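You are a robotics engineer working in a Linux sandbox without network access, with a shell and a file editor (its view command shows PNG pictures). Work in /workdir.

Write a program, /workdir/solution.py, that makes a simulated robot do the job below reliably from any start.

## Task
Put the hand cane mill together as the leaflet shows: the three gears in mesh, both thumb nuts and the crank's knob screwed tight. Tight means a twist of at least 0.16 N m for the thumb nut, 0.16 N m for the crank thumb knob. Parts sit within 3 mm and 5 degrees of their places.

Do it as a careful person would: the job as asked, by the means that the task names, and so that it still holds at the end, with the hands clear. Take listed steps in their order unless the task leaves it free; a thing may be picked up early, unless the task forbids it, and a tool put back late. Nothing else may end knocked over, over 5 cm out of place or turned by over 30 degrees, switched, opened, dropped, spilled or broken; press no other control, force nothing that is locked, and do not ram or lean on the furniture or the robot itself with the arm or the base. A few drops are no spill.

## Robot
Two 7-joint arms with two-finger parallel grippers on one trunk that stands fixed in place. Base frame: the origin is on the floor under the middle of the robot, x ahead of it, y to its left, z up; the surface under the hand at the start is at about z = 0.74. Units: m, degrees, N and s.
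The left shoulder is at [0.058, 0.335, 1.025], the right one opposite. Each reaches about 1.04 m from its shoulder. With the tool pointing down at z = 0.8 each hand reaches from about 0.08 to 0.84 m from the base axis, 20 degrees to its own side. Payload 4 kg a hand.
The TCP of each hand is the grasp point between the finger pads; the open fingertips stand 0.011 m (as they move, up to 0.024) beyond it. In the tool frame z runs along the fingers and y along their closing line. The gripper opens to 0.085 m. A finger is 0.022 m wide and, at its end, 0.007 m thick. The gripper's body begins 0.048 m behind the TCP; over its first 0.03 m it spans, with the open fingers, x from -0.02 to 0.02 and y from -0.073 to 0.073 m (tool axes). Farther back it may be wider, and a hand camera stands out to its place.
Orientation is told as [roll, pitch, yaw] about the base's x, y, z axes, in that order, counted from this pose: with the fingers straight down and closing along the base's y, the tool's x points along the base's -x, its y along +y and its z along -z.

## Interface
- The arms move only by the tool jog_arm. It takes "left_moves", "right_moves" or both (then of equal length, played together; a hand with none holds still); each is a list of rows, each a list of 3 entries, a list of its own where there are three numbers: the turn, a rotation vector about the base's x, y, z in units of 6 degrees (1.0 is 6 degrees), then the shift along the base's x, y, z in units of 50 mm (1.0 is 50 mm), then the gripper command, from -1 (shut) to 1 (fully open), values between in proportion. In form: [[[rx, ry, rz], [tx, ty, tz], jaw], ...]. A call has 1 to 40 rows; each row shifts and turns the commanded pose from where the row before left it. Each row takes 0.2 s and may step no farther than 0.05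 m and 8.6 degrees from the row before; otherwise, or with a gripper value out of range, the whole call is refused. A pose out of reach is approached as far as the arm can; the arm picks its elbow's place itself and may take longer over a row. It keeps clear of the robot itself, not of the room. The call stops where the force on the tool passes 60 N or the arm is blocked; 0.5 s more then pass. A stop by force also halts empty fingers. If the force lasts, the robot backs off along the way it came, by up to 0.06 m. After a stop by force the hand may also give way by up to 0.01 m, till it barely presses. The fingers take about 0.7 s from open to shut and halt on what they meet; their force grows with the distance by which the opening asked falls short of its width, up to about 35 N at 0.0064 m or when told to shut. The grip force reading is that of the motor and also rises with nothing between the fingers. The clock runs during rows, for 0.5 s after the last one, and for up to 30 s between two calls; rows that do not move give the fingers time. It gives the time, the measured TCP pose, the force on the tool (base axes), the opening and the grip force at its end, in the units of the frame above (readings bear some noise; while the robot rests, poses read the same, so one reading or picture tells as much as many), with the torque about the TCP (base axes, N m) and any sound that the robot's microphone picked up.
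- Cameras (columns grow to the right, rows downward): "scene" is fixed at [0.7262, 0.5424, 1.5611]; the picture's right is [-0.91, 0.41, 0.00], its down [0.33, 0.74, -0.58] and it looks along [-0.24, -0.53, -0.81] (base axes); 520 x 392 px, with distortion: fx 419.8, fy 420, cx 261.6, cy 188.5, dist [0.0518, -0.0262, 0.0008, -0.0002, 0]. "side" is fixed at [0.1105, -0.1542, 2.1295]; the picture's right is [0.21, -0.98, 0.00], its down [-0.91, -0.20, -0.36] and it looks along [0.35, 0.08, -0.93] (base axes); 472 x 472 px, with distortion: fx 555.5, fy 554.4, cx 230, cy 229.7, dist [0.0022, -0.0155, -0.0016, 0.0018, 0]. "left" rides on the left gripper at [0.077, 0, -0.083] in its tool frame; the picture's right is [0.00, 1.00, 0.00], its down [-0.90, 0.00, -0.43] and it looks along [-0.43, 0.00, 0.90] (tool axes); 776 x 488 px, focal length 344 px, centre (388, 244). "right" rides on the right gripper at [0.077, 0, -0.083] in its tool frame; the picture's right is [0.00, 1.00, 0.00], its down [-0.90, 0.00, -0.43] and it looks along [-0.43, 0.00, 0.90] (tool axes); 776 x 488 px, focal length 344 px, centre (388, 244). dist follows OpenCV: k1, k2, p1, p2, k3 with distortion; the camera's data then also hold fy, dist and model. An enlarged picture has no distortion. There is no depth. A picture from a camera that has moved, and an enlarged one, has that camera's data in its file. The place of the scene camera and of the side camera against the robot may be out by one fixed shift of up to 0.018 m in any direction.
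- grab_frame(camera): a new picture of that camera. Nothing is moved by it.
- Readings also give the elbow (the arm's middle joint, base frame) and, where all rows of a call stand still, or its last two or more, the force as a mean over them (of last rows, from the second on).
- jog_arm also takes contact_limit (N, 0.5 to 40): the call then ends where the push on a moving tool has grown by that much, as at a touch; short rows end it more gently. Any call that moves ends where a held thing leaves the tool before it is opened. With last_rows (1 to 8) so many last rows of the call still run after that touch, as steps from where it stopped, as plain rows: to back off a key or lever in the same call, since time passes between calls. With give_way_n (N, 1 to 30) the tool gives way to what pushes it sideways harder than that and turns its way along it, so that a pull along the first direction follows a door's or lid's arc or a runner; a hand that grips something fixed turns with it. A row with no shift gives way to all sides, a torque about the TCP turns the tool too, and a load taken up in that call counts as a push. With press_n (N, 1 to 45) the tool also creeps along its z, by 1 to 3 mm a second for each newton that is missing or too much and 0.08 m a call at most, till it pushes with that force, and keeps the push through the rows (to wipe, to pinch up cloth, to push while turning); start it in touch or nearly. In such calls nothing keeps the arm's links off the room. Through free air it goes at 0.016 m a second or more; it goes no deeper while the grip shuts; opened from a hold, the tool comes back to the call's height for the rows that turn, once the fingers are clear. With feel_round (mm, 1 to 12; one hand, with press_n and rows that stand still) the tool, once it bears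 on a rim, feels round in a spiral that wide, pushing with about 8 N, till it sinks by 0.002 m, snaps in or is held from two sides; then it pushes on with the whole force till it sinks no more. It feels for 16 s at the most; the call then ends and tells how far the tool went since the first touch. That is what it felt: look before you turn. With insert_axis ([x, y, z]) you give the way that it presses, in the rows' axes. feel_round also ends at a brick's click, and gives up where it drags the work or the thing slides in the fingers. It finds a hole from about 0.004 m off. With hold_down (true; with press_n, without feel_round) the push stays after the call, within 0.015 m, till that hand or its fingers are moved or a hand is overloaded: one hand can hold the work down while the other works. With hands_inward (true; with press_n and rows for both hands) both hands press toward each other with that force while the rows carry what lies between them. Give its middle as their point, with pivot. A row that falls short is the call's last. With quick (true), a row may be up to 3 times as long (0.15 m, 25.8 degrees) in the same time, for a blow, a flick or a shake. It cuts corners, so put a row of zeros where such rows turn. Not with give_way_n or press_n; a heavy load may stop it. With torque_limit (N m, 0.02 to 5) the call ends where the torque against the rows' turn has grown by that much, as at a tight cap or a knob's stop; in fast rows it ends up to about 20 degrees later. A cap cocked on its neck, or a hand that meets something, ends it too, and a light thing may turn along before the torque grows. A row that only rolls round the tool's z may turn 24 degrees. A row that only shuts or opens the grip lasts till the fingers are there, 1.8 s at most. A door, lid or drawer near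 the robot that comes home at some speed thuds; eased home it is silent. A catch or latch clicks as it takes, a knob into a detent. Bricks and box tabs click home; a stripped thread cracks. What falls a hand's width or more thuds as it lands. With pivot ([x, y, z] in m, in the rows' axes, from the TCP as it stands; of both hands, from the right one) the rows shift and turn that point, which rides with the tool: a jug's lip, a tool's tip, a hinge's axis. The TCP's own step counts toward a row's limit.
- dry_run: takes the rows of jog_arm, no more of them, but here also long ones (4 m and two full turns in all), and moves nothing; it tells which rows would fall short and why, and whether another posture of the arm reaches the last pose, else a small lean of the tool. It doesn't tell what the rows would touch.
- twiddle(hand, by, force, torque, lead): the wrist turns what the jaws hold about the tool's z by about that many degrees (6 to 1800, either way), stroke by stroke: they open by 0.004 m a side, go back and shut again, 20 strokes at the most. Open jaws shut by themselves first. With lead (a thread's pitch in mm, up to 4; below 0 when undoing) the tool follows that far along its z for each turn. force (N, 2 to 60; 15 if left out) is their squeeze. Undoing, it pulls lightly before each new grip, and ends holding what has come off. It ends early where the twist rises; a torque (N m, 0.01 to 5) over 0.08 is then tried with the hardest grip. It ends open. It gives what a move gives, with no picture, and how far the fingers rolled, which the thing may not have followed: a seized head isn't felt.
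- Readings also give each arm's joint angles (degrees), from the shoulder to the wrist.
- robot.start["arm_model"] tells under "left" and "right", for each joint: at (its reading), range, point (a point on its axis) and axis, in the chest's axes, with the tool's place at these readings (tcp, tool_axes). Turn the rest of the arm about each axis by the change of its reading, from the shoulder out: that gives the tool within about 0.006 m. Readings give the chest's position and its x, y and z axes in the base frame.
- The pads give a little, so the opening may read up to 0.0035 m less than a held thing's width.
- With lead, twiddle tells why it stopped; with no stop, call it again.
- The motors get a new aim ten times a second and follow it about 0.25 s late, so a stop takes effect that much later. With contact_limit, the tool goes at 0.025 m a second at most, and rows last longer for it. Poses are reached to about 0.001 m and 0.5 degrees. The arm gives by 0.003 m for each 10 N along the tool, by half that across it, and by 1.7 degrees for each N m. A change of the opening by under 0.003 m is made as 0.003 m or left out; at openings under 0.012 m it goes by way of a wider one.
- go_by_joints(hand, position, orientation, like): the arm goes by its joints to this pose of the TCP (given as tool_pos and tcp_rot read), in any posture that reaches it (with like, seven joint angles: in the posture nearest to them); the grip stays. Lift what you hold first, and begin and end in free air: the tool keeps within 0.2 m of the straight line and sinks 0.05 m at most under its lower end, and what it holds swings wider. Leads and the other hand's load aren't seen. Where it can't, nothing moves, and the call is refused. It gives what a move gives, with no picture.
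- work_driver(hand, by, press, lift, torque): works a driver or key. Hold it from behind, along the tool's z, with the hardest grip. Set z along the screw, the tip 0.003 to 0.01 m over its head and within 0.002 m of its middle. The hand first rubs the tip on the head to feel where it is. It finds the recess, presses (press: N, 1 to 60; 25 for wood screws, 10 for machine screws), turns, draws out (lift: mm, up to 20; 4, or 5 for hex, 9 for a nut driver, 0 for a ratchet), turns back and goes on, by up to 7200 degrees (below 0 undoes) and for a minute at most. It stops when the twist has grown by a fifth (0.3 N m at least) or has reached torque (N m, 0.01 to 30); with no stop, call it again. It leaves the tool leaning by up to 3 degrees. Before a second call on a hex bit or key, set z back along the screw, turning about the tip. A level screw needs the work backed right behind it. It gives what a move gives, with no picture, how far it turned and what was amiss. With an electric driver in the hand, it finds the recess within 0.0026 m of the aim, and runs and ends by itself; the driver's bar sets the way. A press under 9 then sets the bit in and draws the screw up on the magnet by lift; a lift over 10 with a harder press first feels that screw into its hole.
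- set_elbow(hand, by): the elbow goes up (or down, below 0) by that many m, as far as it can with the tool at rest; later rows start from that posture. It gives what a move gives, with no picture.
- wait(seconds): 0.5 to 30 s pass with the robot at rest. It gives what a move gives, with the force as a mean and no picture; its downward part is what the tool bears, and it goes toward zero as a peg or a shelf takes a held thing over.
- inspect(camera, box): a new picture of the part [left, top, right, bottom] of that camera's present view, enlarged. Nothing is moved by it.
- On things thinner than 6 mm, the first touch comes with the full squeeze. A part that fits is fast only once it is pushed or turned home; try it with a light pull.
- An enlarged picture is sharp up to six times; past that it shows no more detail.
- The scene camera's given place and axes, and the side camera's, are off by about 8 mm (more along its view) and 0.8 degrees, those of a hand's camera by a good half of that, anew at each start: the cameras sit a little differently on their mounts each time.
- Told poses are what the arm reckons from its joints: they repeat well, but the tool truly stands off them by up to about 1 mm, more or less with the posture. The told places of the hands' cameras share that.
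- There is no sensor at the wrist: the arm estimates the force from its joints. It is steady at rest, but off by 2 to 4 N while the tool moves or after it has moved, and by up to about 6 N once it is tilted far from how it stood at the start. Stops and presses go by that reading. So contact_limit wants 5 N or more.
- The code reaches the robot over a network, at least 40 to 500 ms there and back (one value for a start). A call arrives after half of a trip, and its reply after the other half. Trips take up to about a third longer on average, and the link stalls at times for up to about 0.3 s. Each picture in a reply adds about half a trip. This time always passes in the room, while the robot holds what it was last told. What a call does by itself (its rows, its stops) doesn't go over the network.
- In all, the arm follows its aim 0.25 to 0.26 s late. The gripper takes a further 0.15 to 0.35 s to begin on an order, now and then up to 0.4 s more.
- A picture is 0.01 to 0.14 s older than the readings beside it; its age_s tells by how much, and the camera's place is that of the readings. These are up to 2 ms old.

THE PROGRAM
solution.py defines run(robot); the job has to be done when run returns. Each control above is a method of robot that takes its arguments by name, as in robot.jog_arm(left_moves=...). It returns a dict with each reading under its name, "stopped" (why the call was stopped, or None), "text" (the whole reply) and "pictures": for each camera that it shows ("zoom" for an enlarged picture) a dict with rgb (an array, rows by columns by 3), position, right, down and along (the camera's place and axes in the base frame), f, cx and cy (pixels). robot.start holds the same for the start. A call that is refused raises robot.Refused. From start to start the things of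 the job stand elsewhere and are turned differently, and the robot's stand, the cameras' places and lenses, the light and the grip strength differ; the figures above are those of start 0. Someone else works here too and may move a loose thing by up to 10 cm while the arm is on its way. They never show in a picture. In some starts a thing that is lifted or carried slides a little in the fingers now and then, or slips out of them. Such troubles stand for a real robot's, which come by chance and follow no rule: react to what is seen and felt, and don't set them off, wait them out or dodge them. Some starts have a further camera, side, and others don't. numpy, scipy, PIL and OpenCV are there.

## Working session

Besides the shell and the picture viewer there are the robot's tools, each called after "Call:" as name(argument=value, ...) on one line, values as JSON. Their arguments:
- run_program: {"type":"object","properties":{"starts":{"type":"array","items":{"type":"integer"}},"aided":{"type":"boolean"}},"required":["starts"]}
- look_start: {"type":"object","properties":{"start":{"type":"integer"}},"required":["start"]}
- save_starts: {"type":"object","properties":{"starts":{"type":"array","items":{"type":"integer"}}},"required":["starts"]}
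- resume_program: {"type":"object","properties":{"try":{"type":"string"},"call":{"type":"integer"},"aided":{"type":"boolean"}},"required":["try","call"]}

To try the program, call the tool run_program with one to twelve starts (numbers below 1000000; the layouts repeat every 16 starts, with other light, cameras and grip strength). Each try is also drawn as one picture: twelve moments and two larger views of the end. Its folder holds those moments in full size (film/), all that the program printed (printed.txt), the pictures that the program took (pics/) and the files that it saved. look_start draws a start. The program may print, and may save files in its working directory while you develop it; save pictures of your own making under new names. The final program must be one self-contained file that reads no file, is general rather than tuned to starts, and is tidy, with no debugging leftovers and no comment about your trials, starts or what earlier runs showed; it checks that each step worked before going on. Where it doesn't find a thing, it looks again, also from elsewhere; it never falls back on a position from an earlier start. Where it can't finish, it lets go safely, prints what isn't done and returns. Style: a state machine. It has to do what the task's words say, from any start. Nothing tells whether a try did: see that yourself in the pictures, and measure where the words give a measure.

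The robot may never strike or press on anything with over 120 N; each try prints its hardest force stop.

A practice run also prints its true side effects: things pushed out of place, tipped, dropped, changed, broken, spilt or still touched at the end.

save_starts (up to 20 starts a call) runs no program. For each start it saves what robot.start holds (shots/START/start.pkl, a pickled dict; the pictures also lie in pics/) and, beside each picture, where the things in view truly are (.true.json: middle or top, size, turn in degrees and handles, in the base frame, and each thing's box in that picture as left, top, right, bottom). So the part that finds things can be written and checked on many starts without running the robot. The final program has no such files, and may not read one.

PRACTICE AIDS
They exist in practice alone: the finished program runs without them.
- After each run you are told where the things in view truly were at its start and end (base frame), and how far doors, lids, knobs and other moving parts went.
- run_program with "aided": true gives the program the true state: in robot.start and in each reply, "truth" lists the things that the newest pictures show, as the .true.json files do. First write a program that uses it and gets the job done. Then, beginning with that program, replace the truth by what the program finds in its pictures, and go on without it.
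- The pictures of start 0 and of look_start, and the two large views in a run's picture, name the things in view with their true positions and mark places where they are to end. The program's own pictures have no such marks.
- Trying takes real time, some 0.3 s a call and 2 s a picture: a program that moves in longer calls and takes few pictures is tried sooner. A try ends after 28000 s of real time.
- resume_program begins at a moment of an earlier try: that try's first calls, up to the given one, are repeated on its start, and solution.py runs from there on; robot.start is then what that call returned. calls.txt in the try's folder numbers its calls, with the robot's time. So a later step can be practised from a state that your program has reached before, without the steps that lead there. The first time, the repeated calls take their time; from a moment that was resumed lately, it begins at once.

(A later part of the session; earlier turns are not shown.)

```bash
cd /workdir && wc -l src/* && ps aux | head -30
```

```text
    15 src/00_header.py
   298 src/10_geometry.py
   199 src/20_shapes.py
    61 src/22_gripper.py
   220 src/30_vision.py
   153 src/32_search.py
    43 src/34_calibration.py
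   131 src/36_kinds.py
   116 src/40_scene.py
   222 src/42_arm.py
   348 src/44_planning.py
    52 src/46_looking.py
   220 src/48_finding.py
   119 src/50_survey.py
   479 src/60_job.py
  2676 total
USER       PID %CPU %MEM    VSZ   RSS TTY      STAT START   TIME COMMAND
root         1  0.4  0.3  66256 13784 ?        S<Ll 00:38   2:23 /process_api --firecracker-init --addr 0.0.0.0:2024 --max-ws-buffer-size 32768 --block-local-connections --log-vsock-port 5002 --control-vsock-port 5001 --listen-vsock-port 2024 --tcp-readiness-only --auth-required
root         2  0.0  0.0      0     0 ?        S    00:38   0:00 [kthreadd]
root         3  0.0  0.0      0     0 ?        S    00:38   0:00 [pool_workqueue_release]
root         4  0.0  0.0      0     0 ?        I<   00:38   0:00 [kworker/R-rcu_gp]
root         5  0.0  0.0      0     0 ?        I<   00:38   0:00 [kworker/R-sync_wq]
root         6  0.0  0.0      0     0 ?        I<   00:38   0:00 [kworker/R-kvfree_rcu_reclaim]
root         7  0.0  0.0      0     0 ?        I<   00:38   0:00 [kworker/R-slub_flushwq]
root         8  0.0  0.0      0     0 ?        I<   00:38   0:00 [kworker/R-netns]
root        10  0.0  0.0      0     0 ?        I<   00:38   0:00 [kworker/0:0H-kblockd]
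root        13  0.0  0.0      0     0 ?        I<   00:38   0:00 [kworker/R-mm_percpu_wq]
root        14  0.0  0.0      0     0 ?        S    00:38   0:00 [ksoftirqd/0]
root        15  0.0  0.0      0     0 ?        I    00:38   0:06 [rcu_preempt]
root        16  0.0  0.0      0     0 ?        S    00:38   0:00 [rcu_exp_par_gp_kthread_worker/0]
root        17  0.0  0.0      0     0 ?        S    00:38   0:00 [rcu_exp_gp_kthread_worker]
root        18  0.0  0.0      0     0 ?        S    00:38   0:00 [migration/0]
root        19  0.0  0.0      0     0 ?        I<   00:38   0:00 [kworker/R-vmap_drain]
root        20  0.0  0.0      0     0 ?        I<   00:38   0:00 [kworker/R-vmap_drain_helpers]
root        21  0.0  0.0      0     0 ?        S    00:38   0:00 [cpuhp/0]
root        22  0.0  0.0      0     0 ?        S    00:38   0:00 [cpuhp/1]
root        23  0.0  0.0      0     0 ?        S    00:38   0:00 [migration/1]
root        24  0.0  0.0      0     0 ?        S    00:38   0:00 [ksoftirqd/1]
root        26  0.0  0.0      0     0 ?        I<   00:38   0:00 [kworker/1:0H-kblockd]
root        27  0.0  0.0      0     0 ?        S    00:38   0:00 [kdevtmpfs]
root        28  0.0  0.0      0     0 ?        I<   00:38   0:00 [kworker/R-inet_frag_wq]
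root        29  0.0  0.0      0     0 ?        I    00:38   0:00 [rcu_tasks_kthread]
root        30  0.0  0.0      0     0 ?        I    00:38   0:00 [rcu_tasks_rude_kthread]
root        31  0.0  0.0      0     0 ?        I<   00:38   0:00 [kworker/R-cgroup_pidlist_destroy]
root        32  0.0  0.0      0     0 ?        S    00:38   0:00 [kauditd]
root        33  0.0  0.0      0     0 ?        S<   00:38   0:00 [pr/ttyS0]
```

```bash
cd /workdir && cat src/60_job.py
```

```text
# ---------------------------------------------------------------- the job

LOOKOUT = 60 * MM
SQUARE_PLAY = 3.5
MOST_TROUBLES = 9


class State(enum.Enum):
    EXPLORE = enum.auto()
    SEEK = enum.auto()
    CHOOSE = enum.auto()
    EXAMINE = enum.auto()
    TAKE = enum.auto()
    PASS = enum.auto()
    SET_DOWN = enum.auto()
    STEADY = enum.auto()
    CARRY = enum.auto()
    AIM = enum.auto()
    INSERT = enum.auto()
    SCREW = enum.auto()
    RELEASE = enum.auto()
    PRESS = enum.auto()
    CHECK = enum.auto()
    RECOVER = enum.auto()
    FINISH = enum.auto()
    END = enum.auto()


class Job:
    """The state machine: each state's method does one thing and returns the next state."""

    def __init__(self, robot):
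        self.link = Link(robot)
        self.arms = left, right = Arm(self.link, "left"), Arm(self.link, "right")
        left.other, right.other = right, left
        self.scene = self.step = self.planner = self.taking = self.placing = None
        self.arm = self.part = self.seat = self.steadier = None
        self.keying, self.clearing = 0.0, False
        self.troubles = self.troubles_in_hand = self.searches = self.sought = 0

    def run(self, state=State.EXPLORE):
        while state is not State.END:
            DEV.enter(self, state)  #DEV
            try:
                state = getattr(self, "on_" + state.name.lower())()
            except (Trouble, ValueError, IndexError, cv2.error) as trouble:
                DEV.log('TROUBLE', trouble if isinstance(trouble, Trouble) else __import__('traceback').format_exc())  #DEV
                print(f"{state.name.lower()}: {trouble}")
                self.troubles += 1
                state = State.RECOVER if self.troubles <= MOST_TROUBLES else State.FINISH

    def open_steps(self):
        return [step for step in STEPS if not (self.scene and self.scene.seated_at(step))]

    # ---- finding the parts

    def on_explore(self):
        base, views = find_base(self.arms), []
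        for arm in self.arms[::-1]:
            park(unexplored(base), arm.other)
            seen = calibrate(unexplored(base), arm)
            base = seen if arm.side < 0 else base
            arm.bias = seen.p - base.p
            views += [view.shifted(-arm.bias) for view in survey(unexplored(base), arm)]
        DEV.survey(views, base)  #DEV
        scene = Scene(base)
        scene.clutter = [find_leaflet(scene, views), *find_cloths(scene, views)]
        find_parts(scene, views)
        self.scene = scene
        return State.SEEK if any(map(scene.missing, KINDS)) else State.CHOOSE

    def on_seek(self):
        """Look for the missing parts: round the places where they were, else all over the table."""
        scene = self.scene
        self.part = None
        for arm in self.arms:
            if arm.pose.p[2] < TABLE_HEIGHT + TALLEST_PART + 50 * MM:
                arm.move(within_reach(arm, arm.aim.raised(TABLE_HEIGHT + TALLEST_PART + 60 * MM - arm.aim.p[2])))
            arm.set_jaws(FULL_OPENING)
        while self.sought < len(scene.vacated):
            part, self.sought = scene.vacated[self.sought], self.sought + 1
            if scene.missing(part.kind):
                spot = np.append(part.middle[:2], TABLE_HEIGHT + 20 * MM)
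                arm = min(self.arms, key=lambda arm: np.linalg.norm(arm.shoulder - spot))
                park(wary(scene), arm.other)
                views = [arm.look().shifted(-arm.bias) for _ in look_around(wary(scene), arm, spot, (0.33, 0.38), (0, 20, 30), 3)]
                DEV.survey(views, scene.base)  #DEV
                forget_absent(scene, views)
                find_parts(scene, views, (spot, 0.2))
        if any(map(scene.missing, KINDS)):
            self.searches, views = self.searches + 1, []
            for arm in self.arms:
                park(wary(scene), arm.other)
                views += [view.shifted(-arm.bias) for view in survey(wary(scene), arm, 0.08 * (self.searches % 3 - 0.5))]
            DEV.survey(views, scene.base)  #DEV
            forget_absent(scene, views)
            find_parts(scene, views)
            self.sought = len(scene.vacated)
        return State.CHOOSE

    def plan(self, parts):
        """Choose one of the parts, an arm and a grip, and tell whether that can be done."""
        self.planner = Planner(self.scene, self.step)
        self.taking = self.planner.best_taking(self.arms, parts)
        if self.taking:
            self.arm, self.part = self.taking.arm, self.taking.part
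            DEV.log('plan', self.step.kind.name, self.arm.name, 'cost', self.taking.cost, 'width', self.taking.grip.width, self.taking.grip.opening, 'lean', angle_between((self.part.pose @ self.taking.grip.tool).axis, -UP), 'at', self.part.middle * 1000, 'tilt', self.part.pose.tilt)  #DEV
        return bool(self.taking)

    def on_choose(self):
        """Choose the next part of the leaflet, or a part that has to be put out of its way first."""
        scene, self.part, self.clearing = self.scene, None, False
        if not self.open_steps():
            return State.FINISH
        self.step = step = self.open_steps()[0]
        parts = scene.loose(step.kind)
        if not parts:
            return State.SEEK if self.searches < 3 else State.FINISH
        if self.plan([part for part in parts if over_seat(part, scene.base @ step.seat)] or parts):
            return State.EXAMINE
        for other in filter(None, (in_the_way(scene, self.arms, step, part) for part in parts)):
            self.step, self.clearing = next(later for later in self.open_steps() if later.kind is other.kind), True
            if self.plan([other]):
                return State.EXAMINE
        scene.forget(parts[0])
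        raise Trouble(f"no grip is found for the {step.kind.name}")

    def on_examine(self):
        """See from two sides exactly how the chosen part lies, and whether its neighbours are still there."""
        scene, arm, part, close, wide = self.scene, self.arm, self.part, [], []
        park(scene, arm.other)
        arm.set_jaws(FULL_OPENING)
        for _ in look_around(scene, arm, part.middle, (0.23, 0.29), (0, 20, 35), 2, part):
            close.append(arm.look(part.middle, 1.1 * part.shape.radius + 14 * MM))
            wide.append(arm.look())
        found = identify(scene, part, close)
        DEV.log('examined', found.kind.name, found.score, (found.pose(found.kind.shape.middle) - part.middle) * 1000, 'tilt', found.pose.tilt); [DEV.show('exam%d' % k, v, [(found.kind.shape, found.pose)], scene.occluders(part)) for k, v in enumerate(close)]; DEV.survey(close, scene.base, 'exam')  #DEV
        if found.score < 0.3:
            scene.forget(part)
            raise Trouble(f"the {part.kind.name} is not where it was")
        part.pose = found.pose
        if found.kind is not part.kind and scene.loose(found.kind):
            part.trade_kinds(scene.loose(found.kind)[0])
            raise Trouble(f"the {found.kind.name} was taken for another roller")
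        if forget_absent(scene, wide):
            raise Trouble("a part has been moved")
        if not self.plan([part]):
            raise Trouble(f"no grip is found for the {part.kind.name}")
        return State.TAKE

    # ---- getting hold of the part

    def grasp(self, arm, grip):
        """Come to the part, look at it closely and pinch it."""
        part = self.part
        arm.span = grip.width
        arm.set_jaws(grip.opening)
        travel(self.scene, arm, (part.pose @ grip.tool).backed(STANDOFF))
        view = arm.look(part.middle, part.shape.radius * 1.2 + 8 * MM)
        fit = refit(part, view, self.scene.occluders(part), arm.other.load is part)
        DEV.log('refit', fit.support, (fit.pose.p - part.pose.p) * 1000, rotvec(fit.pose.R @ part.pose.R.T)); DEV.show('take', view, [(part.shape, fit.pose)])  #DEV
        if fit.support < 0.3:
            raise Trouble(f"the {part.kind.name} doesn't show where it was")
        part.pose = fit.pose
        tool = part.pose @ grip.tool
        arm.move(tool.backed(35 * MM))
        touched = arm.feel(tool, 10)
        arm.set_jaws(0)
        DEV.log('shut', touched, arm.read('gripper_width') * 1000, arm.read('grip_force'), tool.local(arm.pose.p) * 1000, arm.read('ft_force'))  #DEV
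        if not arm.pinching:
            arm.shunned.append(tool)
            raise Trouble(f"the {part.kind.name} is not between the fingers")
        arm.load, self.troubles_in_hand = part, 0
        arm.hold = grip.hold.shifted(arm.pose.local(tool.p) * [1, 0, 1])

    def let_go(self, arm, back=STANDOFF):
        arm.load = None
        arm.set_jaws(max(arm.opening, arm.span + 2 * LETTING_GO + 1))
        arm.move(arm.aim.backed(back), 0.02)

    def look_at_load(self):
        """See how the part sits in the fingers, and tell whether that has changed much."""
        arm, part, before = self.arm, self.part, self.arm.hold
        if not arm.pinching:
            raise Trouble(f"the {part.kind.name} has slipped")
        view = arm.look(part.middle, part.shape.radius * 1.15 + 3 * MM)
        fit = refit_held(part, arm.pose, view)
        DEV.show('hold', view, [(part.shape, fit.pose)])  #DEV
        if fit.support > 0.3:
            part.pose, arm.hold = fit.pose, arm.pose.inverse() @ fit.pose
        return (before.gap(arm.hold) > (3 * MM, 4)).any()

    def on_take(self):
        arm = self.arm
        park(self.scene, arm.other)
        self.grasp(arm, self.taking.grip)
        on_mill = over_seat(self.part, self.scene.base @ self.step.seat)
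        arm.move(arm.aim.raised(self.step.entry * MM + HOVER if on_mill else 30 * MM), 0.015)
        self.look_at_load()
        return State.CARRY

    def on_pass(self):
        """Hand the part over to the other arm."""
        giver, taker = self.arm, self.arm.other
        meeting = self.planner.meeting(giver, self.part, giver.hold, giver.span)
        if meeting is None:
            return State.SET_DOWN
        DEV.log('meeting', meeting.cost, meeting.grip.width, meeting.pose.p * 1000, (meeting.pose @ giver.hold.inverse()).axis, (meeting.pose @ meeting.grip.tool).axis)  #DEV
        park(self.scene, taker)
        travel(self.scene, giver, meeting.pose @ giver.hold.inverse())
        if self.look_at_load():
            return State.CARRY
        self.grasp(taker, meeting.grip)
        self.arm = taker
        self.let_go(giver)
        park(self.scene, giver)
        self.look_at_load()
        return State.CARRY

    def on_set_down(self):
        """Rest the part on a free place, to take it anew."""
        arm = self.arm
        park(self.scene, arm.other)
        tool = setting_down(self.scene, arm).tool
        if tool is None:
            raise Trouble(f"there is no place for the {self.part.kind.name}")
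        travel(self.scene, arm, tool.raised(30 * MM))
        arm.feel(tool.raised(-8 * MM), 6)
        self.let_go(arm)
        self.troubles += 1
        return State.CHOOSE if self.troubles <= MOST_TROUBLES else State.FINISH

    def on_steady(self):
        """Have the other hand keep the crank from turning with the knob."""
        arm, crank = self.arm.other, self.scene.seated_at(STEPS[-2])
        tool = steadying(self.scene, arm, crank, self.scene.base @ self.step.seat).tool
        if tool is None:
            raise Trouble("the crank can't be held")
        arm.span, self.steadier = 31, None
        arm.set_jaws(arm.span + 2 * SIDE_ROOM)
        travel(self.scene, arm, tool.backed(STANDOFF))
        arm.move(tool.backed(25 * MM))
        touched = arm.feel(tool, 8)
        arm.set_jaws(0)
        DEV.log('steady', touched, arm.read('gripper_width') * 1000, tool.axis, tool.R[:, 0], arm.read('ft_force'))  #DEV
        if not arm.pinching:
            arm.shunned.append(tool)
            raise Trouble("the crank's counterweight is not between the fingers")
        self.steadier = arm
        return State.CARRY

    # ---- bringing it to its seat

    def on_carry(self):
        arm = self.arm
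        if self.clearing:
            return State.SET_DOWN
        self.placing = self.planner.placing(arm, self.part, arm.hold, arm.span)
        DEV.log('placing', self.placing.cost, self.placing.drop * 1000)  #DEV
        if self.placing is NOWHERE:
            return State.PASS
        if self.step.kind is KNOB and not self.steadier:
            return State.STEADY
        self.seat = self.placing.tool @ arm.hold
        if not self.steadier:
            park(self.scene, arm.other)
        lookout = within_reach(arm, self.placing.tool.raised(self.step.entry * MM + LOOKOUT))
        if self.step.kind in KEYED:
            lookout = peeking(arm, lookout, self.seat.raised(12 * MM).p)
        travel(self.scene, arm, lookout)
        if self.look_at_load():
            raise Trouble(f"the {self.part.kind.name} has shifted in the fingers")
        return State.AIM

    def on_aim(self):
        arm, step, scene, seat = self.arm, self.step, self.scene, self.seat
        held = [(self.part.shape, self.part.pose)]
        view = arm.look(seat.raised(step.entry * MM / 2).p, 0.07)
        fit = fit_pose(scene.mill(), scene.base, [view], stiffness((0.8, 0.8, 0.5), 0.03), 1.2, held)
        shift = fit.pose.p - scene.base.p
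        DEV.log('mill', fit.support, shift * 1000); DEV.show('mill', view, [(scene.mill(), fit.pose)], held)  #DEV
        self.keying = 0.0
        if step.kind in KEYED:
            roller = scene.roller_under(seat)
            view = arm.look(seat.raised(12 * MM).p, 0.025)
            others = held + [(shape, pose.shifted(shift)) for shape, pose in scene.occluders(roller, self.part)]
            fit = refit_square(roller, shift, view, others)
            DEV.log('square', fit.support, fit.count, fit.pose.yaw, 'was', roller.pose.yaw, (fit.pose.p - roller.pose.p - shift) * 1000); DEV.show('square', view, [(SQUARES[roller.kind], fit.pose)], others)  #DEV
            if fit.support > 0.35 and fit.count > 40:
                shift[:2] = (fit.pose.p - roller.pose.p)[:2]
                roller.pose = Pose(roller.pose.p, turn_z(fit.pose.yaw))
            self.keying = wrap(roller.pose.yaw - seat.yaw, 90)
        self.seat = seat.shifted(shift)
        entering = (self.seat.spun(self.keying) @ arm.hold.inverse()).raised(step.entry * MM)
        midway = within_reach(arm, entering.raised(LOOKOUT * 0.7))
        arm.follow(leg(arm.aim, midway, 0.03) + leg(midway, entering.raised(HOVER), 0.03))
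        if self.look_at_load():
            raise Trouble(f"the {self.part.kind.name} has shifted in the fingers")
        return State.INSERT

    def height(self):
        """How far the part in the hand is above its seat."""
        return self.part.pose.p[2] - self.seat.p[2]

    def spin(self, degrees):
        """Turn the part in the hand about the upright."""
        arm = self.arm
        goal = arm.aim.turned(turn_z(degrees), (arm.aim @ arm.hold).p)
        count = 1 + int(abs(degrees) / 4)
        arm.follow([arm.aim.turned(turn_z(degrees * (k + 1) / count), (goal @ arm.hold).p) for k in range(count)])

    def lower(self, height, enough, remedies):
        """Bring the part down to a height above its seat, trying the remedies where it catches above enough."""
        for remedy in [*remedies, None]:
            touched = self.arm.feel(self.arm.aim.raised(height - self.height()), 8)
            DEV.log('down', touched, 'left', self.height() * 1000, 'xy', (self.part.pose.p - self.seat.p)[:2] * 1000, 'force', self.arm.read('ft_force'))  #DEV
            if self.height() < enough:
                return
            if remedy:
                remedy()
        raise Trouble(f"the {self.part.kind.name} won't go down")

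    def on_insert(self):
        arm, step = self.arm, self.step
        above = self.seat.spun(self.keying).raised((step.entry + 3) * MM)
        arm.settle(above @ arm.hold.inverse(), above.p, 0.5 * MM)
        feel_round = functools.partial(arm.press, 12, feel_round=3)
        remedies = [feel_round, feel_round]

        def wiggles(*turns):
            def wiggle(degrees):
                arm.move(arm.aim.raised(1.5 * MM))
                self.spin(degrees)
            return [functools.partial(wiggle, degrees) for degrees in turns]

        if step.kind in THREADED:
            self.lower(2 * MM, 9.5 * MM, remedies)
            return State.SCREW
        if step.kind in KEYED:
            on_square = 12.5 * MM if step.kind is GEAR else 2 * MM
            self.lower(on_square, on_square + 2.5 * MM, wiggles(5, -10, 5) + remedies)
            overshoot = np.sign(self.keying) * min(abs(self.keying), SQUARE_PLAY)
            self.spin(wrap(self.seat.yaw - self.part.pose.yaw) - overshoot)
            self.spin(overshoot)
            remedies = wiggles(5, -10, 15, -20)
        if step.kind is BUSH:
            remedies.insert(0, functools.partial(arm.press, 25))
        drop = self.placing.drop
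        self.lower(drop or -1.5 * MM, max(drop + 2 * MM, 5 * MM), remedies)
        return State.RELEASE

    def on_screw(self):
        """Run the nut down until it resists, give it a firm last turn, and feel whether it holds."""
        arm = self.arm
        for torque in (0.25,) * 4 + (0.19,) * 2:
            if arm.twiddle(1800, torque):
                opening = arm.opening
                arm.move(arm.aim.spun(-20))
                arm.move(arm.aim.spun(4))
                arm.set_jaws(0)
                arm.play([arm.aim.spun(3 * k) for k in (1, 2, 3, 4, 5, 6, 6, 6)])
                arm.set_jaws(opening)
                if arm.twiddle(90, torque):
                    self.part.tight = True
                    return State.RELEASE
        raise Trouble(f"the {self.part.kind.name} won't get tight")

    def on_release(self):
        self.let_go(self.arm)
        if self.steadier:
            self.let_go(self.steadier)
            self.steadier = None
        return State.PRESS if self.step.kind is BUSH else State.CHECK

    def on_press(self):
        """Push a bush home with the shut fingertips."""
        scene, top = self.scene, (self.scene.base @ self.step.seat).raised(BUSH_HEIGHT * MM).p
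        options = {arm: pressing(scene, arm, self.part, top + arm.bias) for arm in self.arms}
        self.arm = arm = min(options, key=lambda arm: options[arm].cost + 20 * (arm is not self.arm))
        tool = options[arm].tool
        if tool is None:
            raise Trouble("the bush can't be reached to press it")
        park(scene, arm.other)
        arm.set_jaws(0)
        travel(scene, arm, tool.raised(16 * MM))
        arm.feel(tool.raised(-3 * MM), 8)
        DEV.log('press touch', arm.name, (arm.pose.p - tool.p) * 1000, arm.read('ft_force'))  #DEV
        for newtons in (25, 35, 45, 45):
            arm.press(newtons, 10)
            DEV.log('pressed', (arm.pose.p - tool.p) * 1000, arm.read('ft_force'))  #DEV
            arm.move(tool.raised(max(arm.pose.p[2] - tool.p[2], 0) + 6 * MM), 0.005)
            arm.feel(tool.raised(-3 * MM), 8)
            DEV.log('press touch', (arm.pose.p - tool.p) * 1000, arm.read('ft_force'))  #DEV
            if arm.pose.p[2] - tool.p[2] < MM:
                break
        arm.move(arm.aim.raised(10 * MM), 0.01)
        arm.opening = 40
        arm.move(arm.aim.backed(STANDOFF - 20 * MM), 0.02)
        return State.CHECK

    def on_check(self):
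        """See whether the part sits in its place; where in doubt, look from two more sides."""
        scene, arm, part, step = self.scene, self.arm, self.part, self.step
        seat = scene.base @ step.seat
        seat = seat.spun(Pose(R=seat.R.T @ part.pose.R).yaw)
        middle, radius = seat(part.shape.middle), part.shape.radius * 1.2 + 25 * MM
        fit = sitting(scene, part, seat, step.entry, [arm.look(middle, radius)])
        if fit.support < 0.3 or fit.pose.p[2] - seat.p[2] > 2.5 * MM:
            part.pose = seat.raised(step.entry * MM / 2)
            arm.set_jaws(FULL_OPENING)
            views = [arm.look(middle, radius) for _ in look_around(scene, arm, middle, (0.25, 0.3), (35, 50), 2, part)]
            fit = sitting(scene, part, seat, step.entry, views)
        part.pose = fit.pose
        if fit.support < 0.25:
            scene.forget(part)
            raise Trouble(f"the {part.kind.name} is not in its place")
        if fit.pose.p[2] - seat.p[2] > 2.8 * MM or (step.kind in THREADED and not part.tight):
            self.part = None
            raise Trouble(f"the {part.kind.name} is not home")
        part.pose, part.step, part.margin = seat.spun(Pose(R=seat.R.T @ fit.pose.R).yaw), step, 1.2 * MM
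        if step.kind in KEYED:
            roller = scene.roller_under(seat)
            roller.pose = Pose(roller.pose.p, part.pose.R)
        self.troubles = self.searches = 0
        for arm in self.arms:
            arm.shunned = []
        return State.CHOOSE

    # ---- when something went wrong, and at the end

    def withdraw(self, arm):
        """Open an empty hand and draw it back, if it is close to anything."""
        P = arm.pose(fingers_shape(arm.width).skin)
        if any(thing.distance(P) < 20 * MM for thing in self.scene.things() + [arm.other.body]):
            arm.set_jaws(max(arm.opening, arm.span + 2 * SIDE_ROOM, arm.width + 4))
            arm.move(within_reach(arm, arm.aim.backed(STANDOFF)), 0.02)

    def on_recover(self):
        """Get the hands clear, and go on from where the part now is."""
        scene, part = self.scene, self.part
        if scene is None:
            return State.EXPLORE
        self.steadier, dropped = None, False
        for arm in sorted(self.arms, key=lambda arm: arm.load is not None):
            arm.play([arm.aim] * 3)
            if arm.load and not (arm.opening == 0 and arm.width > max(arm.span / 3, 2)):
                arm.load, dropped = None, True
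            if arm.load:
                self.arm, arm.span = arm, arm.span if arm.pinching else arm.width
            else:
                self.withdraw(arm)
        seat = self.step and scene.base @ self.step.seat
        if self.arm and self.arm.load:
            clear = seat.p[2] + self.step.entry * MM + 2 * HOVER if over_seat(part, seat) else part.pose.p[2] + HOVER
            self.arm.move(within_reach(self.arm, self.arm.aim.raised(max(clear - part.pose.p[2], 0))), 0.015)
            self.troubles_in_hand += 1
            return State.CARRY if self.troubles_in_hand % 4 else State.SET_DOWN
        if part in scene.parts and over_seat(part, seat):
            return State.CHECK
        if dropped and part in scene.parts:
            scene.forget(part)
        return State.SEEK if self.sought < len(scene.vacated) else State.CHOOSE

    def on_finish(self):
        """Leave nothing in the hands, take them clear of the work, and tell what isn't done."""
        for arm in self.arms if self.scene else ():
            with contextlib.suppress(Trouble, ValueError, IndexError):
                if arm.load:
                    self.arm, self.part = arm, arm.load
                    self.on_set_down()
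                self.withdraw(arm)
                park(self.scene, arm)
        for step in self.open_steps():
            print(f"not done: the {step.kind.name} is not fitted")
        return State.END


def run(robot):
    Job(robot).run()
```

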